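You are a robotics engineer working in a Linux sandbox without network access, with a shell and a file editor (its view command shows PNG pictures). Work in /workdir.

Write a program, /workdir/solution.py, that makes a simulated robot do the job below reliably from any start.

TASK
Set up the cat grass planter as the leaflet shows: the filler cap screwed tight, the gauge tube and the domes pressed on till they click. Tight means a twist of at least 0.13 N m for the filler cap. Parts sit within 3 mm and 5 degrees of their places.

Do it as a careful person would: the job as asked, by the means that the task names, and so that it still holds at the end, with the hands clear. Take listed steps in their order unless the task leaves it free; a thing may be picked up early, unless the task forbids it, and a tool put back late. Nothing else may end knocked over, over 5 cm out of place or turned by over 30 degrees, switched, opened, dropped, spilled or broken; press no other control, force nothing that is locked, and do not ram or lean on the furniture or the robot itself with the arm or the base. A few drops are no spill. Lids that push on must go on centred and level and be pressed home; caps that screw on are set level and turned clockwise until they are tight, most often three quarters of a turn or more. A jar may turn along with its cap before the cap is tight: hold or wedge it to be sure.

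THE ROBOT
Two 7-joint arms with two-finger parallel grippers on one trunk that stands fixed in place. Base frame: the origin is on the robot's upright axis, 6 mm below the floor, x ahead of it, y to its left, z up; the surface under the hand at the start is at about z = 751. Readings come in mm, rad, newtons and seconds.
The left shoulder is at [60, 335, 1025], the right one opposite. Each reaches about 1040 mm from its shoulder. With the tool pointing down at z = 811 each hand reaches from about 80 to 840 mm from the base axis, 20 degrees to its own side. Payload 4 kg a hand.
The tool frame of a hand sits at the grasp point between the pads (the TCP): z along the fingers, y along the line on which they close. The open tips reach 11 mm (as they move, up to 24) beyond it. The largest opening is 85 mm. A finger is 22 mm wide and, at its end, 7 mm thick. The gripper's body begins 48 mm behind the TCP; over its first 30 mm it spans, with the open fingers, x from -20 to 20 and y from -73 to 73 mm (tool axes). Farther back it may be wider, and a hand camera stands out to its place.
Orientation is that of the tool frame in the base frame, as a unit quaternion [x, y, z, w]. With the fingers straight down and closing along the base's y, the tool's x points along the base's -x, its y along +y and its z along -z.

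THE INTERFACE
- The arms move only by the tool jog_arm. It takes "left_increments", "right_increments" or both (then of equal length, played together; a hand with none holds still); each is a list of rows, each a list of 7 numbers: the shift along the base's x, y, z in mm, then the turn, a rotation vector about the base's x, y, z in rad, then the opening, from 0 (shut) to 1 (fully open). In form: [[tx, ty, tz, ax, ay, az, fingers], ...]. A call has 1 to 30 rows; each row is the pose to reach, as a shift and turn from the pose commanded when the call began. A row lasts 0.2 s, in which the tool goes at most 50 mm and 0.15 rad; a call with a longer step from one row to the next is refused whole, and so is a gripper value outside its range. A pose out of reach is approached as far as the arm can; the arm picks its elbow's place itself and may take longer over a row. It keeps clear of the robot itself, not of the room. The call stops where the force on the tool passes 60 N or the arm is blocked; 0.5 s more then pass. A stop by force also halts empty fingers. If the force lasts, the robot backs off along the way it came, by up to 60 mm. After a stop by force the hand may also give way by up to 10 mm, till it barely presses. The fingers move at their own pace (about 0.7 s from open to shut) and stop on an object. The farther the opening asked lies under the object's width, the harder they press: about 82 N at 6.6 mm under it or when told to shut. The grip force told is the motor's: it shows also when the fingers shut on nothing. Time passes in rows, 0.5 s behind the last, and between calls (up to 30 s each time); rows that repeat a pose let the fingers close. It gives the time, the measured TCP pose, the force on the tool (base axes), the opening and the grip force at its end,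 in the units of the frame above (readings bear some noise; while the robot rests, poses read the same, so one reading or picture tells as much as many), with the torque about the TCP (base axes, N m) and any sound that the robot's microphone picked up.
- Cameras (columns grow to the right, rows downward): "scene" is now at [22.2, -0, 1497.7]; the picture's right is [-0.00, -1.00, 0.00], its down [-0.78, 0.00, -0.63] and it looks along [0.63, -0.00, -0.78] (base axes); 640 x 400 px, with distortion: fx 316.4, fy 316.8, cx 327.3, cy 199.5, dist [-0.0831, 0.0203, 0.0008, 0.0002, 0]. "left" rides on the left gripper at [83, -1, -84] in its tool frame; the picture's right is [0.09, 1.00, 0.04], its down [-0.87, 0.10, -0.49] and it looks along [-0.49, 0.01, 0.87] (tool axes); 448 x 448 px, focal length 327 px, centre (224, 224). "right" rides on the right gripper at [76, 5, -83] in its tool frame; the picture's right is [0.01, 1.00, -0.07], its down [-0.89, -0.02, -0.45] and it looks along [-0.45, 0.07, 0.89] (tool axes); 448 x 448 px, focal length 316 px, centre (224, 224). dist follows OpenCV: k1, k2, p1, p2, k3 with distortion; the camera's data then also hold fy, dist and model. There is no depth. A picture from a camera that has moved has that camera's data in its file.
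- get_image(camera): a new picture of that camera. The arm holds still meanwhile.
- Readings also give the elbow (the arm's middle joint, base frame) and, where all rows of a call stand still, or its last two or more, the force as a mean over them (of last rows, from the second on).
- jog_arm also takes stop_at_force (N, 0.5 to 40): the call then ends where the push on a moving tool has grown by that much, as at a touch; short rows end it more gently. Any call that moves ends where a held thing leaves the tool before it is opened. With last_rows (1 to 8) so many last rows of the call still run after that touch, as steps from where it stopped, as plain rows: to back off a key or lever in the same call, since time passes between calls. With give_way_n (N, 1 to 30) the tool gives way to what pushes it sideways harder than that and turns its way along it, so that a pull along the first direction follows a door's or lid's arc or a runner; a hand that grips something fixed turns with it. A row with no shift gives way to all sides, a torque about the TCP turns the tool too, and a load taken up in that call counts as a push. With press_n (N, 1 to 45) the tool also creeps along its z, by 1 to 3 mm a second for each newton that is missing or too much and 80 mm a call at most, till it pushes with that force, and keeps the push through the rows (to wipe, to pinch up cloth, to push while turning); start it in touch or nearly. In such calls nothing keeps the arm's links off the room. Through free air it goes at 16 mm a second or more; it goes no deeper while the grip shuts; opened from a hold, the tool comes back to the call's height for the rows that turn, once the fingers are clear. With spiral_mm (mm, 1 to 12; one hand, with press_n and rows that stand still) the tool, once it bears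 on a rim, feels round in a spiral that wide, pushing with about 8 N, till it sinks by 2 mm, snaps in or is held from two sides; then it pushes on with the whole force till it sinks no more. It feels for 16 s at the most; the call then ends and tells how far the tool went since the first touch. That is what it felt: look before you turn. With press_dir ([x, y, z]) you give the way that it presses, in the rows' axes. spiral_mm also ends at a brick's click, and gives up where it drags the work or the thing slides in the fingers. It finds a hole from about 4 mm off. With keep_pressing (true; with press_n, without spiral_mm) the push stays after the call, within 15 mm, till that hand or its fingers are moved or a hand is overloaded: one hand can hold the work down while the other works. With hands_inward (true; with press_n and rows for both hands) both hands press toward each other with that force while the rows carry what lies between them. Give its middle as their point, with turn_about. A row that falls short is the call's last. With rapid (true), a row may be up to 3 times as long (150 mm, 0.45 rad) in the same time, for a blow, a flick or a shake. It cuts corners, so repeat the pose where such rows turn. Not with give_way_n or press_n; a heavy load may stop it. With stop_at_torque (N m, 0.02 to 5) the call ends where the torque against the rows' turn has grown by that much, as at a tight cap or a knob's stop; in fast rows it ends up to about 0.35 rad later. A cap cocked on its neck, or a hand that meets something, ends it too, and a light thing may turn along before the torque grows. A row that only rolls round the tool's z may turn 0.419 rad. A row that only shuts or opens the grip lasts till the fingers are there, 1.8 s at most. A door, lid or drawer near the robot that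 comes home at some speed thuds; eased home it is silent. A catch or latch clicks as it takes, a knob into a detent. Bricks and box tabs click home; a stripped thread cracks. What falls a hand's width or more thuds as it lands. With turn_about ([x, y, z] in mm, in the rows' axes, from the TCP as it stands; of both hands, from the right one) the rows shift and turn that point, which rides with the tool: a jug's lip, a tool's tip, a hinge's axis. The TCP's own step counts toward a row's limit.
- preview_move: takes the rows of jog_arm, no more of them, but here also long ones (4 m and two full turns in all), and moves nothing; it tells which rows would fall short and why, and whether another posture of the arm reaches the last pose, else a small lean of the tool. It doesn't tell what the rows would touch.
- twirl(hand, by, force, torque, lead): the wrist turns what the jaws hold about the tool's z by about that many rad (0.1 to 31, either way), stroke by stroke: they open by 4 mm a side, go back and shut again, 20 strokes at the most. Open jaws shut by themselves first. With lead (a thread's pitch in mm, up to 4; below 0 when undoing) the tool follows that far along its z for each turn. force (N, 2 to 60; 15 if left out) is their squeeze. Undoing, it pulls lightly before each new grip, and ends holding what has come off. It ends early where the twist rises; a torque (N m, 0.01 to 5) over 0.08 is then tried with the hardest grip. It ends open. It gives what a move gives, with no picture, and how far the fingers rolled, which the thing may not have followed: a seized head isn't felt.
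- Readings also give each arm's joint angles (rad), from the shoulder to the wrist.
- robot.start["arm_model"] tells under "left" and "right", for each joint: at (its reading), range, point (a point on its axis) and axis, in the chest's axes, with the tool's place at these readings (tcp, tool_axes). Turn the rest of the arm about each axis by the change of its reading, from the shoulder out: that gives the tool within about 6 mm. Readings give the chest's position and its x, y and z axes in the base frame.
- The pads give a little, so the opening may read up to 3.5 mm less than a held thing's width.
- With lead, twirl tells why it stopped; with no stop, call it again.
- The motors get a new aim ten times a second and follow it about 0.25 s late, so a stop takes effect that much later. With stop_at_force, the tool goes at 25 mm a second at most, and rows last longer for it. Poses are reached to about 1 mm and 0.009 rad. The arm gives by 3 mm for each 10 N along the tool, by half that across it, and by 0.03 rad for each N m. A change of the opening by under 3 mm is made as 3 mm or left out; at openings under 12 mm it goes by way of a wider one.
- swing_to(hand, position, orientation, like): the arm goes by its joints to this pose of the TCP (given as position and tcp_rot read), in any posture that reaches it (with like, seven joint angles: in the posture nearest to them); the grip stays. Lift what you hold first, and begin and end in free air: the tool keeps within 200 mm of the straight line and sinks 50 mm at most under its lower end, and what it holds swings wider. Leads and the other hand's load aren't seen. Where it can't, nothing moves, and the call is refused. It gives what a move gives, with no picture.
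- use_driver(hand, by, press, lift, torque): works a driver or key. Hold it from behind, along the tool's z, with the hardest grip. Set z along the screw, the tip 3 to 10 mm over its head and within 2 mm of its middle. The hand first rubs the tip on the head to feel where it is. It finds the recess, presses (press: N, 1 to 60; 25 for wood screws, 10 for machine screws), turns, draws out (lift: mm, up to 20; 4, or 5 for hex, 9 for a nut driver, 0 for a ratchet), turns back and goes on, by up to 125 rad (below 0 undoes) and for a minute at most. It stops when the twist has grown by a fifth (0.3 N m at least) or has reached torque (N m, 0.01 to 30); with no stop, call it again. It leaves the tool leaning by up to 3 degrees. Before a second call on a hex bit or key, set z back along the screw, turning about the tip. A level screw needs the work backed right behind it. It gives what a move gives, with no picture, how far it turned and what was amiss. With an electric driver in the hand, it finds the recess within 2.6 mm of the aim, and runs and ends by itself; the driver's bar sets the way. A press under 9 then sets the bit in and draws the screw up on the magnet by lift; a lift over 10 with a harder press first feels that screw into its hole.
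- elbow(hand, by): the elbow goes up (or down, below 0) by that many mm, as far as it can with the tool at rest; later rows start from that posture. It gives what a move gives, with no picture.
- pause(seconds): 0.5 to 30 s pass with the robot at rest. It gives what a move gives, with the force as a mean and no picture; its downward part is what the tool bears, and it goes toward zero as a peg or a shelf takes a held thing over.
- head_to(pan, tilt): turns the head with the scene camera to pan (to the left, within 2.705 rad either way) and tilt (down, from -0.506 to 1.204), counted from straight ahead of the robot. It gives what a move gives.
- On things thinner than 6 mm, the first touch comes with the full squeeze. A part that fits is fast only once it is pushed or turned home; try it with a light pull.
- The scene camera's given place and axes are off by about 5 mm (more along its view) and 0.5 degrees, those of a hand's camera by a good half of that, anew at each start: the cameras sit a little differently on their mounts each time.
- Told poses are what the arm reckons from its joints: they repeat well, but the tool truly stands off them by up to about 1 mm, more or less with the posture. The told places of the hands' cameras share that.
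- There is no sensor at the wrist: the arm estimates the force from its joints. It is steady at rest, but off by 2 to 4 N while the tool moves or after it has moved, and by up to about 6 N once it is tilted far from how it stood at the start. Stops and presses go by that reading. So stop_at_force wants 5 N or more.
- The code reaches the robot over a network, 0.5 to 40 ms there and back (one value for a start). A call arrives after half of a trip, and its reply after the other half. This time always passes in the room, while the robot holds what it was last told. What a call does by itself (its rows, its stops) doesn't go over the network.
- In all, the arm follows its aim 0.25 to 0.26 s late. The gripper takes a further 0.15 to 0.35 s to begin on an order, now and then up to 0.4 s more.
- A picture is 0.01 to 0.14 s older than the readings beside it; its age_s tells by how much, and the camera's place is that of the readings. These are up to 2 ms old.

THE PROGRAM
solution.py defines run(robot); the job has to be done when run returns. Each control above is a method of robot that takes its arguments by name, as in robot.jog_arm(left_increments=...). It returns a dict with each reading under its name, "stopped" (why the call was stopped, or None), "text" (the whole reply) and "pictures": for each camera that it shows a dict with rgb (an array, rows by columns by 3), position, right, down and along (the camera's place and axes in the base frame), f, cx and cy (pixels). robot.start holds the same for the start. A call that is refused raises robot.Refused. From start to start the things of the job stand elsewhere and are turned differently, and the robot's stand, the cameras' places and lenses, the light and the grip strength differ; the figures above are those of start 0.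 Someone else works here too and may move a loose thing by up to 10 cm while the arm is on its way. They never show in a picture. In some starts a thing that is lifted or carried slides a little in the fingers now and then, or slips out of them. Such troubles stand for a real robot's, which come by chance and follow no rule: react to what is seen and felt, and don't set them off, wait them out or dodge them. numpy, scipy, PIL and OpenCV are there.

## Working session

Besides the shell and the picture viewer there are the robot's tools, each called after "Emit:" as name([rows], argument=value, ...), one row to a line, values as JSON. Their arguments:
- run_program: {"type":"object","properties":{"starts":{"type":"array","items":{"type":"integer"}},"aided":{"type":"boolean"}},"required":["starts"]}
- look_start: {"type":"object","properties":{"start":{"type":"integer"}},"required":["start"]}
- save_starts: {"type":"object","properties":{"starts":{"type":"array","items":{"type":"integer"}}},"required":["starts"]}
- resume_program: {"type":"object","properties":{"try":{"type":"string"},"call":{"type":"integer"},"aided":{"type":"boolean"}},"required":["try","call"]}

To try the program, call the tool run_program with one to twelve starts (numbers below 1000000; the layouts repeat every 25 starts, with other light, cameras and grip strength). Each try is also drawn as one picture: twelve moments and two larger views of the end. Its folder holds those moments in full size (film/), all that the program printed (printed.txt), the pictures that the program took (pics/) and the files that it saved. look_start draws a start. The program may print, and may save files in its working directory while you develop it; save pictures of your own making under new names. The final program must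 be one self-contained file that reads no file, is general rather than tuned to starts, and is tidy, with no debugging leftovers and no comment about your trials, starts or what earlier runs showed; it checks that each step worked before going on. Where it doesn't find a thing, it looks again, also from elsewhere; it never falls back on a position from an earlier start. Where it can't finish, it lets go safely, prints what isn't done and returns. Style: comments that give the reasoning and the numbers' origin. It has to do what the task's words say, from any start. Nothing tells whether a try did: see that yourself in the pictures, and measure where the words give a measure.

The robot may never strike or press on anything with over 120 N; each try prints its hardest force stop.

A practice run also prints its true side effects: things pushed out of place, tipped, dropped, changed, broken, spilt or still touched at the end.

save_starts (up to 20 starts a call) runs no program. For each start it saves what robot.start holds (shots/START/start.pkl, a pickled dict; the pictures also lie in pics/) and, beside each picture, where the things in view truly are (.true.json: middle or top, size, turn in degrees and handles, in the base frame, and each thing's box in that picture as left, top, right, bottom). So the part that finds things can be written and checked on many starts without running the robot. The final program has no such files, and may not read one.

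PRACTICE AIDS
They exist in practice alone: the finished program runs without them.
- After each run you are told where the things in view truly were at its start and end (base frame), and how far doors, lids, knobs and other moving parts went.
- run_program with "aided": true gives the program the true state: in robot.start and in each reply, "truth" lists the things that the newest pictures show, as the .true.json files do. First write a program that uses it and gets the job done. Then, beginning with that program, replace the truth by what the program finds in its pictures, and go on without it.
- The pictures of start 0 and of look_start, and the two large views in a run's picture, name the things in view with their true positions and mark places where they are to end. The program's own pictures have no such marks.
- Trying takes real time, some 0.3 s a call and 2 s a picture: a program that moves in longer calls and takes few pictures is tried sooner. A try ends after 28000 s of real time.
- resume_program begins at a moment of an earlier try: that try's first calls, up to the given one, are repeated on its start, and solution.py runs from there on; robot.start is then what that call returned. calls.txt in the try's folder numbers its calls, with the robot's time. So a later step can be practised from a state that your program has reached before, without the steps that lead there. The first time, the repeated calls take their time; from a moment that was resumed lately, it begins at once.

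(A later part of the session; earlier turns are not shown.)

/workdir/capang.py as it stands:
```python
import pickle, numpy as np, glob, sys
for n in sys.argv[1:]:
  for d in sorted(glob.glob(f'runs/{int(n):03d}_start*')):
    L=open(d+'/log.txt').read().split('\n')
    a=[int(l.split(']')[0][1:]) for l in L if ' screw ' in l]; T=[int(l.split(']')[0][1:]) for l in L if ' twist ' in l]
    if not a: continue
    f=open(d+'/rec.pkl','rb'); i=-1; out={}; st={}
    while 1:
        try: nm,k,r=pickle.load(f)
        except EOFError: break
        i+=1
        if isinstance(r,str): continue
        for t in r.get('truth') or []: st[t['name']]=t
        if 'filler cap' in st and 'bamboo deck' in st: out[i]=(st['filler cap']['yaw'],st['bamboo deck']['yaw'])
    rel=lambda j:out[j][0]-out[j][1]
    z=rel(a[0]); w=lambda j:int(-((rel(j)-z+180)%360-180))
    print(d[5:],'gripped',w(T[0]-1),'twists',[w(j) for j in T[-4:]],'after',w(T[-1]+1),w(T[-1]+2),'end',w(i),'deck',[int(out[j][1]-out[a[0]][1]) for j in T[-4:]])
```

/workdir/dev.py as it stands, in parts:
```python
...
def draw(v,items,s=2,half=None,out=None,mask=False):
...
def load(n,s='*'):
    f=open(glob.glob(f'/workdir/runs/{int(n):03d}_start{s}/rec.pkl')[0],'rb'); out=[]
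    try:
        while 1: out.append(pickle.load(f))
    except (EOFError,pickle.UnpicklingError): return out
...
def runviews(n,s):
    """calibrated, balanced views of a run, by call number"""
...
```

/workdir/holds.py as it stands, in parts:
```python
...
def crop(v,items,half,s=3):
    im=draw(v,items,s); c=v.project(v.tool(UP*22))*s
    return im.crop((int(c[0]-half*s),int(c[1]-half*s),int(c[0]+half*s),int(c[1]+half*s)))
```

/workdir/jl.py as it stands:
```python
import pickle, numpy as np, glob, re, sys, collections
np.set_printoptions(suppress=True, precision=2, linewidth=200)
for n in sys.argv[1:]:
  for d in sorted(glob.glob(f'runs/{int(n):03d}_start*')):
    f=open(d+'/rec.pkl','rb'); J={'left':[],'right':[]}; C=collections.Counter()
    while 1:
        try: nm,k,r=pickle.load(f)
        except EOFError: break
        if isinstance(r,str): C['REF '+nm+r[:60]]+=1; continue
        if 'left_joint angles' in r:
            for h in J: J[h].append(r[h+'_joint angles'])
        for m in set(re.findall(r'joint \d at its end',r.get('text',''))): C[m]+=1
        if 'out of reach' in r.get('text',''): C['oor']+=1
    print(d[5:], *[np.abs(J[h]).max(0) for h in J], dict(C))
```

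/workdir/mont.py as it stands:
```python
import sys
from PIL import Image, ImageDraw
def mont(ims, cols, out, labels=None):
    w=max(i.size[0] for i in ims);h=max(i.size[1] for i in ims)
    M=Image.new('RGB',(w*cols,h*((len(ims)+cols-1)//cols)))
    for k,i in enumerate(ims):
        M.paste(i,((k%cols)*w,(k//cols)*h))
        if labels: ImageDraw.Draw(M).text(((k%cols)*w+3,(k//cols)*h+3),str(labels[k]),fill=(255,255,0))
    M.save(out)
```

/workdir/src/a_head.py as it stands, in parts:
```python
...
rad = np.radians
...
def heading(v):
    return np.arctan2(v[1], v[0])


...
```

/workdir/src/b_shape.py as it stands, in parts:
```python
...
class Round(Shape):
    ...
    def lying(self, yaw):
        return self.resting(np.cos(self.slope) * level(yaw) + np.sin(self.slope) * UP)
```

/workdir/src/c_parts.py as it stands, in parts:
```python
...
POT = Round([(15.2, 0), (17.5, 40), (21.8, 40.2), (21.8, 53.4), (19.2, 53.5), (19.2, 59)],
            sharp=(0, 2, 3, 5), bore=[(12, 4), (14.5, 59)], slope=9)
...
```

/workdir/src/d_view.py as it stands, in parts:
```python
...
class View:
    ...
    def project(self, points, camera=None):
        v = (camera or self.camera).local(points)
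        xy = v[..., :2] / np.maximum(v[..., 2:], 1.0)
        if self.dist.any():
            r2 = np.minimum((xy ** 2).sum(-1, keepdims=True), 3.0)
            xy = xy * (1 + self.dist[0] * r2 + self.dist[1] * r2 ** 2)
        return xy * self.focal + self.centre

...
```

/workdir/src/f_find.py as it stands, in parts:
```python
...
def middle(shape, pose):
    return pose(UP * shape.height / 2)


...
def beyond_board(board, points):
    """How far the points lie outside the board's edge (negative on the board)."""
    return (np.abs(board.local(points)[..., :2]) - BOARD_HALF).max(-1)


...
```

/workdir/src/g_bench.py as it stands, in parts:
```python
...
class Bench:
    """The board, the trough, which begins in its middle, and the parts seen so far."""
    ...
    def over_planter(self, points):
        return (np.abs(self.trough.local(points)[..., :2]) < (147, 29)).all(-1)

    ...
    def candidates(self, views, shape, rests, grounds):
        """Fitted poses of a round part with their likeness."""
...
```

```bash
cd /workdir && python3 an.py 30 | cut -c1-170 | head -150; python3 capang.py 30 | cut -c1-100; python3 tl.py 30 291 125 217 pot | grep -v "^[0-9]* jog [lr] .* g[0-9]*\( stop_at\)\?$" | cut -c1-330
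```

```text
runs/030_start280 {'survey': 1, 'gauge tube': 3}
  survey: [41] hold [-2.45 0.01 2.64] 9.3 0.25 q 0.57
  filler cap: [78] doubt tube [663.81 373.3 768.7 ] [5.17 3.59 0.01] q 0.75
  gauge tube: [165] inserted [-0.65 0.82 13.44] [-2.1 -3.4 -0.5]
runs/030_start281 {'survey': 1, 'gauge tube': 3}
  survey: [34] glance tube [-2.64 1.75 0.22] q 0.94
  survey: [38] hold [-0.47 -0.07 -2.48] -2.6 0.30 q 0.50
  gauge tube: [174] examined tube [ 593.59 -115.32 773.59] lean 90 to 179 q 0.48
  gauge tube: [188] inserted [ 1.41 -0.22 13.12] [-0.4 -0.4 1.4]
  gauge tube: [190] TROUBLE gauge tube row 1 steps farther than a row can; nothing moved
  gauge tube: [202] TROUBLE gauge tube the right arm fell short
runs/030_start282 {'gauge tube': 2}
  gauge tube: [130] inserted [ 1.04 0.35 14.46] [-0.4 1.6 -0.7]
  dome on the orange pot: [320] hold [-7.45 -0.1 10.21] 0.6 0.50 q 0.81
runs/030_start283 {'gauge tube': 2}
  float: [39] inserted [ 0.58 -0.16 17.86] [ 0.2 -0.2 -0.3]
  gauge tube: [133] hold [-0.68 0.13 1.39] -4.6 0.31 q 0.52
  pellet in the yellow pot: [215] gone dome [ 689.48 -110.17 762.97] [ 1.29 1.17 -0.01] q 0.00
runs/030_start284 {'filler cap': 2, 'gauge tube': 2}
  filler cap: [66] reply: stopped in row 10 (left hand): the held thing left the tool; the commanded pose is now the measured one None
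  filler cap: [66] TROUBLE filler cap it slipped out of the fingers
  gauge tube: [156] reply: stopped in row 5 (right hand): the held thing left the tool; the commanded pose is now the measured one None
  gauge tube: [156] TROUBLE gauge tube it slipped out of the fingers
  gauge tube: [176] inserted [-0.39 1.07 5.93] [-0.4 0.7 1. ]
  dome on the orange pot: [339] hold [-0.07 -0.01 4.32] -1.4 0.37 q 0.58
runs/030_start285 {'gauge tube': 2}
  gauge tube: [131] inserted [ 0.89 1.15 14.08] [-0.4 -1.6 1. ]
  pellet in the orange pot: [258] centre pellet [ 0.52 -0.12 -0. ] q 0.28
runs/030_start286 {'survey': 1, 'deck': 2}
  filler cap: [92] gone dome [627.14 294.76 773.19] [ 0.34 0.73 -0.01] q 0.21
runs/030_start287 {'float': 2}
  float: [39] reply: stopped in row 12 (left hand): the held thing left the tool; the commanded pose is now the measured one None
  float: [39] TROUBLE float it slipped out of the fingers
  dome on the orange pot: [297] inserted [0.21 0.02 2.87] [0.9 0.3 1. ]
runs/030_start288 {'gauge tube': 3}
  gauge tube: [124] glance tube [-1.06 0.54 -0.28] q 0.29
  gauge tube: [127] reply: stopped in row 13 (right hand): the held thing left the tool; the commanded pose is now the measured one None
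  gauge tube: [127] TROUBLE gauge tube it slipped out of the fingers
  gauge tube: [140] glance tube [-0.32 0.05 0. ] q 0.00
runs/030_start289 {'filler cap': 2, 'gauge tube': 2, 'dome on the orange pot': 2}
  filler cap: [62] glance cap [-0.04 0.08 0. ] q 0.00
runs/030_start290 {'gauge tube': 2}

runs/030_start291 {'yellow pot': 2}
  yellow pot: [140] glance pot [-0.32 0.61 0. ] q 0.00
  yellow pot: [161] gone pot [751.53 393.2 777.3 ] [ 0.57 0.29 -0.01] q 0.15
030_start280 gripped 0 twists [-119, -7, -1, 0] after 0 1 end 0 deck [0, 0, 0, 0]
030_start281 gripped 0 twists [-7, 2, 1, 1] after 1 2 end 2 deck [0, 0, 0, 0]
030_start282 gripped -1 twists [-120, -9, -1, -1] after -1 -1 end -1 deck [0, -1, -1, -1]
030_start283 gripped -1 twists [-121, -9, -1, 0] after -1 0 end 0 deck [0, 0, -1, -1]
030_start284 gripped 0 twists [-1, -1, -1, -1] after -1 -1 end -1 deck [-1, -1, -1, -1]
030_start285 gripped 0 twists [-118, -6, 1, 0] after 0 0 end 1 deck [0, 0, 0, 0]
030_start286 gripped 2 twists [-88, -6, 0, 0] after 0 0 end 0 deck [-1, -1, -1, -1]
030_start287 gripped 1 twists [-121, -9, 1, 1] after 1 1 end 1 deck [0, 0, 0, 0]
030_start288 gripped 0 twists [-120, -8, 1, 1] after 1 1 end 1 deck [0, 0, 0, 0]
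030_start289 gripped 1 twists [-120, -9, -1, -1] after -1 -2 end -1 deck [0, 0, 0, 0]
030_start290 gripped 1 twists [-120, -8, 0, 0] after 0 1 end 1 deck [0, 0, 0, 0]
030_start291 gripped 0 twists [-119, -7, 0, 0] after 0 1 end 1 deck [0, 0, 0, 0]
127 jog l [711,14,875] [-30,20] g26 STOP stop_at | inserted [ 0.62 -0.66 -0.86] [-0.5 -0.9 2.9]
131 get l | base [ 0.06 -0.46 -0.39] -0.09 q 0.97
133 jog l [715,11,896] [-26,21] g0 STOP stop_at | felt left 20 [ 0.25 -0.17 -0.03]
134 jog l [715,11,894] [-26,23] g0 STOP press_n |  reply: stopped in row 15 (left hand): the arm was blocked; the commanded pose is now the measured one snap | pressed 40 [-0.9 0. 3.9] snap
135 jog l [721,8,941] [-26,23] g0 | == yellow pot
137 get l | plan left pot 0.4 True [ 0. 10.] 59.7 [-60. 10.] at [676.99 393.98 786.49] lean 0 to 26
139 jog l [673,394,842] [0,10] g60 stop_at pot[759,455,777]t80
140 get l | glance pot [-0.32 0.61 0. ] q 0.00
143 get l
145 get l
147 get l
149 get l
151 get l
153 get l
155 get l
157 get l
159 get l | found pot [752. 393. 777.] lean 81 q 0.67 hue 18
161 get l | gone pot [751.53 393.2 777.3 ] [ 0.57 0.29 -0.01] q 0.15 | found pot [758. 455. 777.] lean 81 q 0.67 hue 30 | plan left pot 0.5 True [30. 20.] 59.7 [-60. 20.] at [764.01 356.97 786.66] lean 0 to 145
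164 get l | glance pot [ 0.51 0.3 -0.06] q 0.89
166 jog l [759,353,824] [30,20] g44 | grip [-0.19 -0.86 -0.03] 44.1 20.1
167 jog l [708,221,954] [-60,20] g44 pot[712,214,918]t0
168 get l | hold [0.66 0.26 0.58] -0.8 0.75 q 0.78 | hold [0.68 0.26 0.62] -1.1 0.63 q 0.78 | base [ 0.45 0.16 -0.22] 0.29 q 0.84
169 jog l [724,192,954] [-60,21] g44 pot[727,186,918]t1
170 jog l [724,193,904] [-60,21] g44 stop_at pot[728,187,868]t1
171 jog l [726,193,857] [-60,20] g44 STOP stop_at pot[729,186,821]t0 | inserted [ 1.44 -0.21 -0.51] [ 0.7 -2.6 1.6]
174 get l | base [ 0.57 0.08 -0.14] -0.22 q 0.71 | centre pot [0.11 0.13 0. ] q 0.70 | == green pot
176 get l | plan left pot 0.5 True [-15. 20.] 59.7 [-60. 20.] at [720.25 510.41 786.22] lean 0 to 94
179 get l | glance pot [ 0.23 -0.02 0.08] q 0.80
181 jog l [715,512,824] [-15,20] g44 | grip [ 0. -0.11 0.31] 44.1 20.3
182 jog l [705,159,955] [-60,20] g44 pot[708,153,918]t1
183 get l | hold [0.46 0.23 0.24] -0.6 0.68 q 0.70 | hold [0.53 0.23 0.17] -0.8 0.56 q 0.70 | base [-0.4 -0.17 -0.16] 0.09 q 0.83
184 jog l [721,130,955] [-60,21] g44 pot[724,124,918]t1
185 jog l [722,130,903] [-60,21] g44 stop_at pot[724,125,867]t1
186 jog l [722,130,857] [-60,20] g44 STOP stop_at pot[724,124,821]t0 | inserted [ 0.49 -0.39 -0.62] [ 0. -1.1 2.2]
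189 get l | base [ 0.37 0.02 -0.28] -0.04 q 0.73 | centre pot [ 0.1 -0.07 0. ] q 0.71 | == orange pot
191 get l
193 get l | examine [0.93 0.93 0.63 0.6 0.61 0.69] [1, 1, 1, 1, 1] | examined pot [728.71 186.81 820.53] lean 0 to 140 q 0.93
195 get l | plan left pot 3.0 True [-45. 20.] 59.7 [-60. 20.] at [728.71 186.81 820.53] lean 0 to 140
198 get l | glance pot [ 0.39 -0.27 -0.07] q 0.88
200 jog l [724,191,858] [-45,20] g44 | grip [-0.2 0.09 0.9 ] 43.7 20.6
201 jog l [700,96,955] [-60,20] g44 pot[703,91,917]t0
202 get l | hold [0.51 0.31 0.31] -0.7 0.74 q 0.76 | hold [0.54 0.32 0.32] -0.9 0.63 q 0.77 | base [-0.35 0.06 -0.04] 0.02 q 0.73
203 jog l [717,68,954] [-60,21] g44 pot[720,62,917]t1
204 jog l [716,69,905] [-60,21] g44 stop_at pot[719,63,868]t1
205 jog l [718,68,858] [-60,21] g44 STOP stop_at pot[721,62,821]t0 | inserted [ 0.79 -0.73 -0.16] [ 0.7 -2.1 2.8]
208 get l | base [ 0.32 -0.28 -0.18] 0.36 q 0.70 | centre pot [0.14 0.03 0. ] q 0.72 | == pellet in the yellow pot
210 get l | plan left pellet 0.8 True [-15. 30.] 42.0 [30. 30.] at [ 689.53 -148.64 790.33] lean 0 to 29
213 get l | glance pellet [1.11 0.05 0.04] q 0.88
215 jog l [681,-146,840] [-15,30] g25 | grip [0.17 0.64 0.32] 24.8 17.7
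217 get l | hold [ 0.18 -0.53 -0.07] 0.0 0.79 q 0.80 | hold [ 0.8 -0.52 -0.86] -0.1 0.66 q 0.80 | base [ 0.05 0.62 -0.33] -0.12 q 0.74
```

```bash
cd /workdir && cat dev.py dev2.py | head -120
```

```text
import glob,pickle
exec(''.join(open(f).read() for f in sorted(glob.glob('/workdir/src/*.py'))))
from mont import *
np.set_printoptions(suppress=True,precision=2,linewidth=200)
def mkview(d,mount=None):
    h=d['cam']
    if h=='scene': return View(d)
    return View(d,mount,Pose(d[h+'_p'],Rotation.from_quat(d[h+'_q']).as_matrix()),d[h+'_gap'])
def draw(v,items,s=2,half=None,out=None,mask=False):
    im=cv2.resize(v.raw.clip(0,255).astype(np.uint8),None,fx=s,fy=s,interpolation=cv2.INTER_CUBIC)
    if mask:
        cs,_=cv2.findContours(cv2.resize(v.covered,None,fx=s,fy=s),cv2.RETR_LIST,cv2.CHAIN_APPROX_NONE); cv2.drawContours(im,cs,-1,(255,0,255),1)
    c=None
    for sh,po in items:
        _,uv,_=v.outline(sh,po)
        for u in uv: cv2.circle(im,tuple(np.round(((u+.5)*s-.5)*16).astype(int)),12,(0,255,255),-1,cv2.LINE_AA,4)
        if c is None and len(uv): c=(uv.min(0)+uv.max(0))/2*s
    im=Image.fromarray(im)
    if half and c is not None: im=im.crop((int(c[0]-half*s),int(c[1]-half*s),int(c[0]+half*s),int(c[1]+half*s)))
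    if out: im=im.resize((out,out),Image.LANCZOS)
    return im
def load(n,s='*'):
    f=open(glob.glob(f'/workdir/runs/{int(n):03d}_start{s}/rec.pkl')[0],'rb'); out=[]
    try:
        while 1: out.append(pickle.load(f))
    except (EOFError,pickle.UnpicklingError): return out
def views(C):
    R={};out=[]
    for i,(n,k,r) in enumerate(C):
        if isinstance(r,str): continue
        if n!='get_image': R.update(r); continue
        h=k['camera']; d=r['pictures'][h]
        v=View(d) if h=='scene' else View(d,None,Pose(R[h+'_position'],Rotation.from_quat(R[h+'_tcp_rot']).as_matrix()),R[h+'_finger_gap'])
        v.cam,v.truth,v.call,v.orig=h,r.get('truth'),i,d['rgb']; out.append(v)
    return out

SURV=[(13,20)]+[(14,s) for s in (100,103,106,109,112,114,117,123)]
KN={'level float':'float','bamboo deck':'deck','seed pot':'pot','seeded peat pellet':'pellet','filler cap':'cap','gauge tube':'tube','sprouting dome':'dome','grass trough':'trough'}
def alltruth(V):
    out=[]
    for v in V:
        for t in v.truth or []:
            if t['name'] in KN and not any(o['name']==t['name'] and np.linalg.norm(np.subtract(o['centre'],t['centre']))<10 for o in out): out.append(dict(t,kind=KN[t['name']]))
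    return out
def survey_views(n,s):
    CAL=pickle.load(open('/workdir/cal.pkl','rb')); V=views(load(n,s))[1:]
    for v in V:
        p,R,mp,mR=CAL[s,v.cam]; T=Pose(p,R); v.camera=v.told*Pose(mp,mR)
        P=T(np.stack([*np.meshgrid(np.arange(-390,391,20.),np.arange(-150,151,20.),[0])],-1).reshape(-1,3)); P=P[v.shows(P)]
        c=v.sample(v.raw,v.project(P)[None])[0]
        g=np.median(c,0); g=np.median(c[np.abs(c/g-1).max(1)<.25],0); v.balance(g); v.grey=g
    return V,T
M0={'left':Pose([-0.84,-0.88,2.71],turn(rad([-0.29,0.4,-0.1]))),'right':Pose([-1.89,2.38,4.83],turn(rad([-0.16,0.1,0.07])))}
T0=Pose([659.7,31.9,759],turn(UP*rad(-92.1)))
def oldviews(n):
    V=[]
    for d in pickle.load(open(f'/workdir/runs/{n:03d}_start0/log.pkl','rb')):
        v=mkview(d,M0.get(d['cam'])); v.tag,v.cam,v.truth=d['tag'],d['cam'],d['truth']
        P=T0(grid(np.arange(-390,391,10.),np.arange(-150,151,10.))); P=P[v.shows(P)]
        if len(P)>20:
            c=v.sample(v.raw,v.project(P)[None])[0]; c=c[np.ptp(c,axis=1)<.25*c.max(1)]
            if len(c): v.balance(np.median(c,0))
        V.append(v)
    return V
def vivid(v,k=2.5):
    import copy; w=copy.copy(v); g=v.rgb.mean(-1,keepdims=True); w.raw=(g+(v.rgb-g)*k)*1.2; return w
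import re
def runviews(n,s):
    """calibrated, balanced views of a run, by call number"""
    d=glob.glob(f'/workdir/runs/{int(n):03d}_start{s}')[0]; M={}
    for l in open(d+'/log.txt'):
        if 'calibrated' in l:
            a=[np.array(x.split(),float) for x in re.findall(r'\[([^\]]*)\]',l)[1:4]]; M[l.split()[2]]=Pose(a[0],turn(rad(a[1]))); tp=a[2]
    C=load(n,s); V=views(C); t=[t for v in V for t in v.truth or [] if t['name']=='grass trough']
    T=Pose(tp,turn(UP*rad(t[0]['yaw'] if t else -90)))
    for v in V:
        if v.cam!='scene': v.camera=v.told*M[v.cam]; balance_on_board(v,T)
    return {v.call:v for v in V},T,C
def true_pose(v,kind,near):
    t=min([t for t in v.truth if KN.get(t['name'])==kind],key=lambda t:np.linalg.norm(np.subtract(t['centre'],near)))
    return Pose(np.array(t['centre'])-UP*t['size'][2]/2,turn(UP*rad(t['yaw']))),t
from dev import *
SH={v:k for k,v in NAMES.items()}
def loglines(n,s):
    L=[]
    for l in open(glob.glob(f'/workdir/runs/{int(n):03d}_start{s}/log.txt')[0]):
        m=re.match(r'\[(\d+)\] (.*)',l)
        if m: L.append((int(m[1]),re.sub(' +',' ',m[2])))
    return L
def true_bench(v,T,C):
    """bench with seated things from the truth at the view's call"""
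    B=Bench(T); seen={}
    for nm,k,r in C[:v.call+1]:
        for t in ([] if isinstance(r,str) else r.get('truth') or []):
            if KN.get(t['name']) in('trough','deck'): seen[KN[t['name']]]=t
    def P(t,z): return Pose([*t['centre'][:2],T.p[2]+z],turn(UP*rad(t['yaw'])))
    B.trough=P(seen['trough'],0); d=seen['deck']
    if abs(d['centre'][2]-T.p[2]-70)<4 and np.linalg.norm(np.subtract(d['centre'][:2],B.trough.p[:2]))<20:
        th=Thing(DECK,P(d,56)); th.seat=STEPS[1]; B.things.append(th)
    for nm,k,r in C[:v.call+1][::-1]:
        for t in ([] if isinstance(r,str) else r.get('truth') or []):
            sh=SH.get(KN.get(t['name']))
            if sh is None or sh is DECK: continue
            for seat in B.free_seats(sh):
                if np.linalg.norm(middle(sh,B.seat_pose(seat))-t['centre'])<7:
                    th=Thing(sh,B.seat_pose(seat).moved(-UP*6*(sh is CAP and t['centre'][2]-T.p[2]<86))); th.seat=seat; B.things.append(th)
    return B
```

```bash
cd /workdir && python3 tl.py 30 281 170 245 tube | cut -c1-250; python3 tl.py 30 283 33 46 float | cut -c1-250
```

```text
170 jog r [583,-116,896] [0,8] g35
171 jog r [571,-210,966] [77,27] g85
172 get r
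173 jog r [510,-63,966] [-32,27] g85
174 get r | examine [0.48 0.29 0.48 0.46 0.5 0.47 0.5 ] [0, 0, 0, 0, 0] | examined tube [ 593.59 -115.32 773.59] lean 90 to 179 q 0.48
175 jog r [568,-110,902] [159,-38] g62
176 jog r [575,-115,895] [178,-45] g62
177 get r | plan right tube 3.9 True [-179. -45.] 41.7 [60. 45.] at [ 593.12 -118.99 773.21] lean 90 to -179
178 jog r [574,-119,896] [-179,-45] g42
179 jog r [573,-120,816] [-178,-45] g42 stop_at
180 get r | glance tube [-0.66 0.63 0.23] q 0.58
181 jog r [574,-119,786] [-178,-45] g42 stop_at
182 jog r [574,-119,786] [-178,-45] g25 | grip [ 0.27 0.18 -0.25] 25.1 15.6
183 jog r [660,-322,872] [67,39] g25 tube[664,-312,850]t174
184 jog r [661,-304,909] [60,45] g25 tube[668,-292,889]t179
185 get r | hold [ 0.17 -0.2 -0.45] -0.2 0.75 q 0.76 | hold [ 1.42 -0.27 -1.72] -0.2 0.70 q 0.86 | base [-0.48 0.25 -0.21] -0.16 q 0.89
186 jog r [687,-257,909] [60,45] g25 tube[693,-246,889]t179
187 jog r [686,-258,893] [60,45] g25 stop_at tube[692,-246,873]t179
188 jog r [688,-258,887] [60,46] g25 STOP stop_at tube[694,-246,867]t180 | inserted [ 1.41 -0.22 13.12] [-0.4 -0.4 1.4]
189 jog r [606,-191,818] [-26,-6] g25 tube[599,-188,795]t128
190 jog r | TROUBLE gauge tube row 1 steps farther than a row can; nothing moved
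191 jog r [606,-191,818] [-26,-7] g25
192 get r | hold [ 0.25 -0.06 0.19] -0.0 0.79 q 0.80 | hold [ 0.22 -0.09 0.03] -0.7 0.60 q 0.74
193 jog r [606,-192,818] [-26,-7] g25
194 jog r [606,-192,818] [-26,-7] g25
195 jog r [606,-192,818] [-26,-7] g25
196 jog r [606,-192,818] [-26,-7] g25
197 jog r [607,-191,803] [-26,-7] g25 STOP stop_at tube[600,-188,781]t125
198 jog r [607,-191,803] [-26,-7] g35 tube[608,-199,773]t89
199 jog r [604,-190,840] [-25,-6] g35
200 jog r [604,-192,868] [-26,-6] g35
201 jog r [604,-193,882] [-25,-6] g35
202 jog r [604,-193,889] [-25,-6] g35 | TROUBLE gauge tube the right arm fell short
203 jog r [603,-194,896] [-25,-6] g35
204 jog r [548,-202,998] [15,15] g85
205 get r | found tube [ 608. -200. 774.] lean 90 q 0.49 hue 0
206 jog r [574,-289,967] [69,27] g85
207 get r
208 jog r [539,-152,966] [-30,27] g85
209 get r | examine [0.55 0.19 0.57 0.57 0.62 0.54 0.54] [0, 0, 0, 0, 0] | examined tube [ 607.94 -199.37 773.59] lean 90 to 160 q 0.55
210 jog r [526,-177,1046] [-30,27] g85
211 swi r [400,-430,1080] [0,11] g85
212 jog r [589,-193,895] [161,-45] g62
213 get r | plan right tube 2.5 True [159. -45.] 41.7 [60. 45.] at [ 607.97 -199.48 773.51] lean 90 to 159
214 jog r [589,-193,896] [159,-45] g42
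215 jog r [590,-192,816] [159,-45] g42 stop_at
216 get r | glance tube [-0.04 -0.24 0.02] q 0.64
217 jog r [590,-193,787] [159,-45] g42 stop_at
218 jog r [590,-193,787] [159,-45] g26 | grip [ 0.04 -0.48 0.55] 25.7 17.9
219 jog r [660,-302,909] [60,45] g26 tube[666,-290,889]t1
220 get r | hold [ 0.2 -0.06 -0.1 ] -0.1 0.85 q 0.85 | hold [ 0.37 -0.07 -0.28] -0.1 0.72 q 0.85 | base [ 0.05 -0.46 -0.16] 0.08 q 0.91
221 jog r [687,-258,909] [60,45] g26 tube[694,-246,889]t1
222 jog r [686,-259,894] [60,45] g26 stop_at tube[693,-247,874]t1
223 jog r [687,-258,874] [60,45] g26 STOP stop_at tube[694,-246,855]t0 | inserted [0.69 0.44 0.01] [ 1.1 -0.2 3.2]
224 jog r [686,-258,874] [60,45] g35
225 jog r [686,-258,917] [60,45] g35
226 jog r [693,-246,915] [8,0] g0
227 get r | base [ 0.5 0.68 -0.23] 0.06 q 0.95
228 jog r [694,-247,906] [8,0] g0 stop_at
229 jog r [694,-246,897] [8,0] g0 STOP stop_at | felt right 0 [ 0.19 0.32 -1.18]
230 jog r [694,-245,895] [8,1] g0 press_n tube[695,-246,853]t0 |  reply: None snap | pressed 40 [-5.7 -2.1 41.1] snap
231 jog r [696,-245,909] [8,0] g0
232 jog r [696,-244,915] [8,0] g0 | == yellow pot
233 jog r [591,128,918] [60,20] g80
234 get r | plan right pot 0.4 True [60. 20.] 59.7 [45. 20.] at [594.05 132.68 790.24] lean 0 to 34
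235 jog r [592,127,917] [60,20] g60
236 jog r [591,128,848] [60,20] g60 stop_at
237 get r | glance pot [-0.1 0.12 -0.02] q 0.81
238 jog r [591,128,827] [60,20] g60 stop_at
239 jog r [591,128,828] [60,20] g44 | grip [ 0.05 -0.11 1.19] 43.7 19.5
240 jog r [694,-100,959] [45,20] g44
241 get r | hold [ 0.06 -0.41 0.5 ] -0.3 0.66 q 0.67 | hold [ 0.01 -0.41 0.62] -0.7 0.53 q 0.67 | base [ 0.69 -0.35 -0.11] -0.06 q 0.75
242 jog r [717,-77,958] [45,20] g44
243 jog r [718,-77,908] [45,21] g44 stop_at
244 jog r [719,-76,862] [45,21] g44 STOP stop_at | inserted [ 0.72 0.61 -0.82] [2. 1.7 0.6]
245 jog r [718,-77,862] [45,20] g53
33 jog l [540,-25,834] [-30,10] g28 stop_at
34 jog l [540,-25,834] [-30,10] g12 | grip [ 0.41 -0.07 0.12] 12.0 42.4
35 jog l [648,101,932] [-15,10] g12 float[650,100,884]t1
36 get l | hold [0.06 0.38 0.06] -0.2 0.76 q 0.77 | hold [ 0.47 0.39 -0.3 ] -0.5 0.66 q 0.80 | base [ 0.22 -0.07 0.05] 0.02 q 0.85
37 jog l [674,94,932] [-15,10] g12 float[677,93,884]t0
38 jog l [674,94,871] [-15,10] g12 stop_at float[677,93,822]t1
39 jog l [675,94,860] [-15,10] g12 STOP stop_at float[678,93,812]t0 | inserted [ 0.58 -0.16 17.86] [ 0.2 -0.2 -0.3]
40 jog l [649,102,932] [-15,11] g12
41 get l | hold [-0.31 0.28 -0.08] -0.4 0.79 q 0.81 | hold [ 0.07 0.29 -0.46] -0.7 1.00 q 0.81 | base [-0.38 0.22 0.02] 0.01 q 0.88
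42 jog l [674,93,932] [-15,10] g12
43 jog l [674,95,870] [-15,11] g12 stop_at
44 jog l [674,94,842] [-15,11] g12 STOP stop_at float[677,93,794]t0 | inserted [ 0.04 -0.31 0.4 ] [-0.8 -0.1 0.3]
45 jog l [674,94,842] [-15,11] g22
46 jog l [674,94,877] [-15,11] g21
```

```bash
cd /workdir && python3 - <<'E'
import pickle, numpy as np, re
np.set_printoptions(suppress=True, precision=2, linewidth=200)
f=open('runs/030_start281/rec.pkl','rb'); i=-1
while 1:
    try: n,k,r=pickle.load(f)
    except EOFError: break
    i+=1
    if isinstance(r,str) or n=='get_image' or not 140<i<212: continue
    print(i,n,r['right_position'],np.array(r['right_joint angles']),r['right_elbow'],[l[50:200] for l in r['text'].split('\n') if 'reach' in l])
E
python3 jl.py 27 30 | grep -v "{}"
```

```text
141 jog_arm [723.8, -17.4, 863.5] [ 0.67  1.    0.34  0.92 -0.06  0.97 -0.7 ] [343.1, -116.2, 1251.0] []
142 jog_arm [722.8, -18.2, 862.3] [ 0.66  1.    0.33  0.91 -0.06  0.99 -0.7 ] [344.1, -116.1, 1249.0] []
143 jog_arm [728.0, -23.9, 864.1] [ 0.21  1.06 -0.32  0.79  0.01  1.08  0.88] [419.0, -259.1, 1232.1] []
144 jog_arm [727.9, -23.8, 864.1] [ 0.21  1.06 -0.32  0.79  0.01  1.08  0.88] [419.0, -259.1, 1232.1] []
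145 jog_arm [728.5, -23.6, 864.0] [ 0.2   1.06 -0.32  0.81  0.01  1.06  0.89] [419.0, -260.9, 1234.0] []
146 jog_arm [728.1, -23.0, 863.3] [ 0.24  1.   -0.26  0.92 -0.01  0.94  0.69] [405.0, -253.1, 1253.1] []
147 jog_arm [728.1, -23.0, 863.3] [ 0.24  1.   -0.26  0.92 -0.01  0.94  0.69] [405.0, -253.1, 1253.1] []
148 jog_arm [726.7, -22.2, 862.3] [ 0.28  0.96 -0.18  1.   -0.02  0.86  0.5 ] [393.0, -239.0, 1265.9] []
149 jog_arm [727.0, -22.0, 862.2] [ 0.28  0.96 -0.19  1.02 -0.02  0.84  0.51] [391.8, -241.0, 1268.0] []
150 jog_arm [726.9, -22.1, 862.1] [ 0.28  0.95 -0.18  1.03 -0.02  0.82  0.5 ] [390.1, -240.0, 1269.9] []
151 jog_arm [727.0, -22.2, 862.0] [ 0.28  0.95 -0.18  1.03 -0.02  0.82  0.5 ] [390.1, -240.0, 1269.9] []
152 jog_arm [726.8, -22.1, 862.0] [ 0.29  0.95 -0.17  1.04 -0.02  0.81  0.47] [388.1, -238.2, 1271.1] []
153 jog_arm [726.8, -22.3, 861.0] [ 0.29  0.95 -0.17  1.04 -0.02  0.81  0.46] [387.9, -237.1, 1271.0] []
154 jog_arm [727.4, -22.5, 898.0] [ 0.28  0.92 -0.18  0.98 -0.03  0.91  0.46] [382.0, -241.8, 1281.0] []
155 jog_arm [660.6, -424.5, 965.7] [-0.62  0.72 -0.46  1.24 -0.16  1.06  1.3 ] [282.1, -496.2, 1341.8] []
157 jog_arm [664.1, -266.3, 966.5] [ 0.65  0.72  0.62  1.28  0.04  1.04 -1.19] [286.0, -165.1, 1339.0] []
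159 jog_arm [710.0, -346.7, 896.0] [ 0.01  0.83  0.09  1.07 -0.08  1.1   0.09] [371.9, -333.0, 1307.1] []
161 jog_arm [709.2, -346.1, 896.5] [ 0.01  0.84  0.09  1.06 -0.08  1.12  0.09] [373.9, -331.0, 1305.1] []
162 jog_arm [709.4, -346.5, 816.0] [ 0.01  0.93  0.08  1.16 -0.09  0.93  0.1 ] [395.9, -334.2, 1278.0] []
164 jog_arm [708.4, -346.2, 792.1] [ 0.01  0.95  0.08  1.19 -0.09  0.86  0.1 ] [402.9, -333.1, 1269.0] []
165 jog_arm [708.4, -346.2, 792.1] [ 0.01  0.95  0.08  1.19 -0.09  0.86  0.1 ] [402.9, -333.1, 1269.0] []
166 jog_arm [583.6, -116.1, 806.3] [ 0.51  0.78  0.16  1.53 -0.1   0.72 -0.33] [321.9, -189.1, 1323.1] []
168 jog_arm [583.6, -115.5, 792.1] [ 0.51  0.8   0.16  1.54 -0.11  0.68 -0.33] [327.9, -187.9, 1317.0] []
169 jog_arm [583.7, -115.5, 792.1] [ 0.51  0.8   0.16  1.54 -0.11  0.68 -0.33] [327.9, -187.9, 1317.0] []
170 jog_arm [582.9, -116.0, 896.3] [ 0.53  0.65  0.18  1.45 -0.07  0.93 -0.35] [283.9, -206.0, 1359.0] []
171 jog_arm [570.9, -210.4, 966.3] [-0.36  0.56 -0.5   1.55 -0.24  0.95  1.41] [264.8, -413.2, 1383.1] []
173 jog_arm [510.3, -63.0, 966.0] [ 1.37  0.63  0.94  1.6  -0.09  0.93 -1.11] [117.1, -84.1, 1362.0] []
175 jog_arm [568.2, -109.6, 902.1] [0.9  0.58 0.26 1.84 0.88 0.57 1.36] [208.0, -153.0, 1376.0] []
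176 jog_arm [574.7, -115.4, 895.4] [ 1.42  0.85  1.21  2.12  1.19 -0.33  1.16] [119.1, -14.9, 1298.0] []
178 jog_arm [573.9, -119.0, 896.1] [ 1.41  0.86  1.25  2.15  1.16 -0.42  1.25] [122.1, -13.0, 1295.0] []
179 jog_arm [573.0, -120.3, 815.7] [ 1.37  1.14  1.23  2.19  0.84 -0.63  1.37] [144.9, 46.0, 1193.8] []
181 jog_arm [573.9, -119.2, 786.5] [ 1.37  1.24  1.21  2.18  0.76 -0.67  1.36] [149.9, 60.1, 1156.1] []
182 jog_arm [573.8, -119.3, 786.5] [ 1.37  1.24  1.21  2.18  0.76 -0.67  1.36] [149.9, 60.1, 1156.1] []
183 jog_arm [660.3, -322.2, 871.5] [ 0.16  1.    0.94  1.45  1.72 -1.54 -0.9 ] [412.9, -281.0, 1248.0] []
184 jog_arm [661.4, -303.6, 908.9] [ 0.21  0.91  0.95  1.58  1.63 -1.51 -0.93] [390.1, -269.0, 1278.0] []
186 jog_arm [686.6, -257.1, 908.8] [ 0.28  0.92  0.92  1.54  1.59 -1.44 -1.02] [386.9, -244.9, 1276.0] []
187 jog_arm [685.8, -257.7, 893.2] [ 0.27  0.95  0.92  1.54  1.57 -1.44 -0.99] [395.0, -244.1, 1265.2] []
188 jog_arm [688.0, -257.7, 886.8] [ 0.27  0.96  0.91  1.55  1.56 -1.43 -0.98] [397.0, -246.0, 1263.0] []
189 jog_arm [606.1, -191.3, 817.5] [ 0.76  1.45  1.75  1.28  1.65 -1.89 -3.06] [370.9, -50.1, 1068.0] ['arm can: row 21 (row 21: joint 7 at its end (1 is at the shoulder); short by 4.0 mm and 0.087 rad)']
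191 jog_arm [606.2, -191.4, 817.6] [ 0.76  1.45  1.75  1.28  1.64 -1.89 -3.06] [371.0, -50.0, 1068.9] ['arm can: row 2 (row 2: joint 7 at its end (1 is at the shoulder); short by 10.0 mm and 0.087 rad)']
193 jog_arm [606.1, -191.5, 817.5] [ 0.76  1.45  1.75  1.28  1.65 -1.89 -3.06] [371.0, -50.0, 1068.9] ['arm can: row 1 (row 1: joint 7 at its end (1 is at the shoulder); short by 5.0 mm and 0.122 rad)']
194 jog_arm [606.1, -191.5, 817.5] [ 0.76  1.45  1.75  1.28  1.64 -1.89 -3.06] [371.0, -50.0, 1068.9] ['arm can: row 1 (row 1: joint 7 at its end (1 is at the shoulder); short by 5.0 mm and 0.122 rad)']
195 jog_arm [606.2, -191.5, 817.5] [ 0.76  1.45  1.75  1.28  1.65 -1.89 -3.06] [371.0, -50.0, 1068.9] ['arm can: row 1 (row 1: joint 7 at its end (1 is at the shoulder); short by 5.0 mm and 0.122 rad)']
196 jog_arm [606.2, -191.5, 817.5] [ 0.76  1.45  1.75  1.28  1.65 -1.89 -3.06] [371.0, -50.0, 1068.9] ['arm can: row 1 (row 1: joint 7 at its end (1 is at the shoulder); short by 5.0 mm and 0.122 rad)']
197 jog_arm [606.6, -191.3, 803.1] [ 0.77  1.44  1.68  1.29  1.67 -1.83 -3.06] [369.1, -48.0, 1072.1] []
198 jog_arm [606.6, -191.3, 803.1] [ 0.77  1.44  1.68  1.29  1.67 -1.83 -3.06] [369.1, -48.0, 1072.1] []
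199 jog_arm [604.1, -190.3, 839.6] [ 0.77  1.4   1.74  1.27  1.69 -1.89 -3.05] [367.9, -49.9, 1089.0] ['arm can: row 3 (row 3: joint 7 at its end (1 is at the shoulder); short by 19.0 mm and 0.017 rad)']
200 jog_arm [604.1, -192.0, 867.7] [ 0.74  1.45  1.92  1.24  1.58 -2.05 -3.06] [379.0, -58.2, 1068.9] ['arm can: row 2 (row 2: joint 6, 7 at its end (1 is at the shoulder); short by 10.0 mm and 0.0 rad)']
201 jog_arm [603.8, -192.6, 882.0] [ 0.73  1.43  1.92  1.23  1.6  -2.06 -3.06] [378.9, -61.0, 1079.0] ['arm can: row 2 (row 2: joint 6, 7 at its end (1 is at the shoulder); short by 15.0 mm and 0.017 rad)']
202 jog_arm [603.6, -193.0, 888.8] [ 0.73  1.4   1.9   1.22  1.63 -2.05 -3.06] [378.1, -62.1, 1089.1] ['arm can: row 1 (row 1: joint 6, 7 at its end (1 is at the shoulder); short by 8.0 mm and 0.017 rad)']
203 jog_arm [603.2, -193.9, 895.9] [ 0.73  1.39  1.91  1.21  1.64 -2.06 -3.06] [378.0, -63.0, 1094.0] []
204 jog_arm [548.1, -202.3, 997.6] [ 1.08  1.03  1.89  1.68  1.93 -1.64 -2.16] [244.0, -16.1, 1236.1] []
206 jog_arm [574.1, -289.4, 967.1] [ 0.56  0.89  1.46  1.62  1.86 -1.73 -0.96] [347.0, -164.0, 1284.0] []
208 jog_arm [538.8, -151.7, 965.5] [ 1.23  1.51  2.29  1.74  1.76 -1.78 -3.06] [214.1, 61.0, 1047.1] ['arm can: row 16 (row 16: joint 7 at its end (1 is at the shoulder); short by 7.0 mm and 0.087 rad)']
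210 jog_arm [526.1, -176.9, 1046.3] [ 1.23  1.31  2.32  1.67  1.91 -1.79 -3.  ] [211.8, 49.3, 1129.0] []
211 swing_to [400.5, -429.9, 1080.1] [-0.13 -0.03  0.22  1.8  -0.07  1.19  0.36] [47.1, -334.0, 1444.9] []
030_start281 [0.83 1.29 1.09 1.8  0.59 1.61 2.37] [1.63 1.51 2.32 2.19 1.96 2.06 3.06] {'joint 7 at its end': 8, 'oor': 11, 'REF jog_armrow 1 steps farther than a row can; nothing moved': 1}
```

```bash
cd /workdir && cat mont.py; cat > t30.py <<'E'
from dev2 import *
V,T,C=runviews(30,291); del C
t=[t for t in V[161].truth if t['name']=='seed pot']; print(t)
B=Bench(T); ims=[]
z=T.p[2]
grounds = [(z, lambda P: (beyond_board(T, P) < 4) & ~B.over_planter(P))]
for c in (143,145,147,149,159,161):
    v=V[c]
    f=B.candidates([v],POT,[POT.lying(y) for y in rad(np.arange(0,360,20))],grounds)
    f=sorted(f,key=lambda x:-x[1])[:4]
    print(c,[(middle(POT,p).round().tolist(),round(np.degrees(heading(p.axis))),round(float(q),2)) for p,q in f])
    u=v.project(np.array([759,455,777.]))
    ims.append(draw(v,[],s=3).crop((int(u[0]*3-200),int(u[1]*3-200),int(u[0]*3+200),int(u[1]*3+200))))
mont(ims,3).save('pics/a.png')
E
python3 t30.py
```

```text
import sys
from PIL import Image, ImageDraw
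def mont(ims, cols, out, labels=None):
    w=max(i.size[0] for i in ims);h=max(i.size[1] for i in ims)
    M=Image.new('RGB',(w*cols,h*((len(ims)+cols-1)//cols)))
    for k,i in enumerate(ims):
        M.paste(i,((k%cols)*w,(k//cols)*h))
        if labels: ImageDraw.Draw(M).text(((k%cols)*w+3,(k//cols)*h+3),str(labels[k]),fill=(255,255,0))
    M.save(out)
[{'name': 'seed pot', 'centre': [759.0, 455.0, 777.0], 'size': [44.0, 44.0, 59.0], 'yaw': -131.0, 'tilt': 80, 'foot_top_z': [750.0, 805.0]}, {'name': 'seed pot', 'centre': [721.0, 510.0, 787.0], 'size': [44.0, 44.0, 59.0], 'yaw': 116.0, 'tilt': 0, 'foot_top_z': [757.0, 816.0]}, {'name': 'seed pot', 'centre': [764.0, 356.0, 787.0], 'size': [44.0, 44.0, 59.0], 'yaw': 143.0, 'tilt': 0, 'foot_top_z': [757.0, 816.0]}]
143 [([758.0, 455.0, 778.0], 33, 0.6), ([759.0, 440.0, 778.0], 125, 0.38), ([793.0, 346.0, 778.0], 160, 0.38), ([790.0, 341.0, 778.0], 141, 0.38)]
145 [([758.0, 455.0, 778.0], 33, 0.61), ([724.0, 514.0, 778.0], 80, 0.41), ([794.0, 366.0, 778.0], -157, 0.36), ([796.0, 359.0, 778.0], -180, 0.36)]
147 [([789.0, 338.0, 778.0], 138, 0.43), ([780.0, 330.0, 778.0], 123, 0.42), ([745.0, 462.0, 778.0], -61, 0.4), ([792.0, 344.0, 778.0], 162, 0.34)]
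149 [([758.0, 455.0, 777.0], 32, 0.6), ([758.0, 454.0, 778.0], 33, 0.58), ([780.0, 393.0, 778.0], -115, 0.53), ([771.0, 393.0, 778.0], -102, 0.46)]
159 [([753.0, 394.0, 778.0], -72, 0.57), ([758.0, 455.0, 778.0], 33, 0.47), ([758.0, 455.0, 778.0], 33, 0.39), ([762.0, 362.0, 778.0], 98, 0.35)]
161 [([758.0, 455.0, 778.0], 33, 0.69), ([738.0, 469.0, 778.0], -62, 0.38), ([717.0, 526.0, 778.0], 100, 0.0)]Traceback (most recent call last):
  File "/workdir/t30.py", line 14, in <module>
    mont(ims,3).save('pics/a.png')
    ~~~~^^^^^^^
TypeError: mont() missing 1 required positional argument: 'out'
```

```bash
cd /workdir && sed -i "s/mont(ims,3).save('pics\/a.png')/mont(ims,3,'pics\/a.png')/; s/draw(v,\[\],s=3)/draw(v,[(POT,f[0][0])],s=3)/" t30.py && python3 t30.py >/dev/null
```

```text
(no output)
```

View /workdir/pics/a.png

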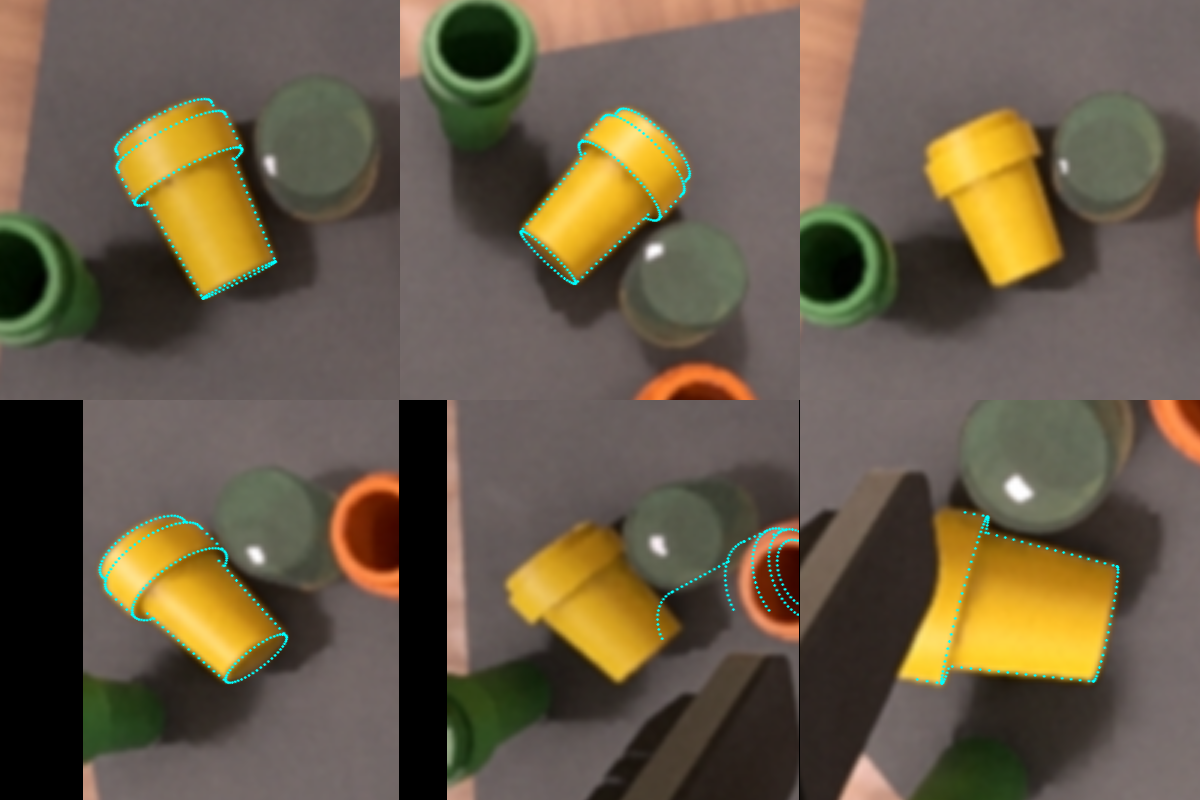

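```bash
cd /workdir && grep -E "(found|examined) (pot|pellet|cap|float|dome|deck)" runs/02[3-7]*/log.txt runs/030*/log.txt | sed 's/  */ /g; s/runs.//; s/.log.txt//' | grep -E "lean ([4-9][0-9]|1[0-9][0-9])"; echo; grep -hE "found pot" runs/02[3-7]*/log.txt runs/030*/log.txt | grep "lean 0" | awk '{print $NF}' | sort -n | uniq -c | tr '\n' ';' | sed 's/  */ /g'
```

```text
023_start205:[172] found dome [535. 516. 776.] lean 91 q 0.46 hue 0
027_start270:[225] found pot [626. 216. 768.] lean 81 q 0.62 hue 109
027_start270:[229] examined pot [626.04 215.05 767.73] lean 81 to -148 q 0.59
027_start278:[198] found pot [691. 456. 780.] lean 81 q 0.63 hue 47
027_start278:[202] examined pot [689.9 456.37 779.84] lean 81 to 149 q 0.62
027_start278:[220] found pot [653. 293. 780.] lean 81 q 0.69 hue 44
027_start278:[224] examined pot [652.78 293.05 779.68] lean 81 to 163 q 0.57
027_start278:[240] examined pot [632.01 127.69 779.54] lean 81 to 179 q 0.59
030_start291:[159] found pot [752. 393. 777.] lean 81 q 0.67 hue 18
030_start291:[161] found pot [758. 455. 777.] lean 81 q 0.67 hue 30

 1 14; 2 18; 2 19; 1 20; 5 21; 2 22; 1 23; 7 24; 5 25; 7 26; 3 27; 9 28; 3 29; 4 30; 4 31; 3 32; 3 33; 2 34; 2 37; 1 38; 2 43; 2 45; 8 46; 1 47; 5 48; 3 49; 7 50; 6 51; 9 52; 4 53; 3 54; 6 55; 1 56; 2 57; 2 59; 2 62; 1 63; 4 107; 1 108; 4 111; 4 112; 4 113; 3 114; 3 115; 10 116; 2 117; 4 118; 2 119; 3 120; 2 121; 1 122; 3 123; 3 124; 3 125; 5 126; 1 127; 1 128; 3 129; 1 131;
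```

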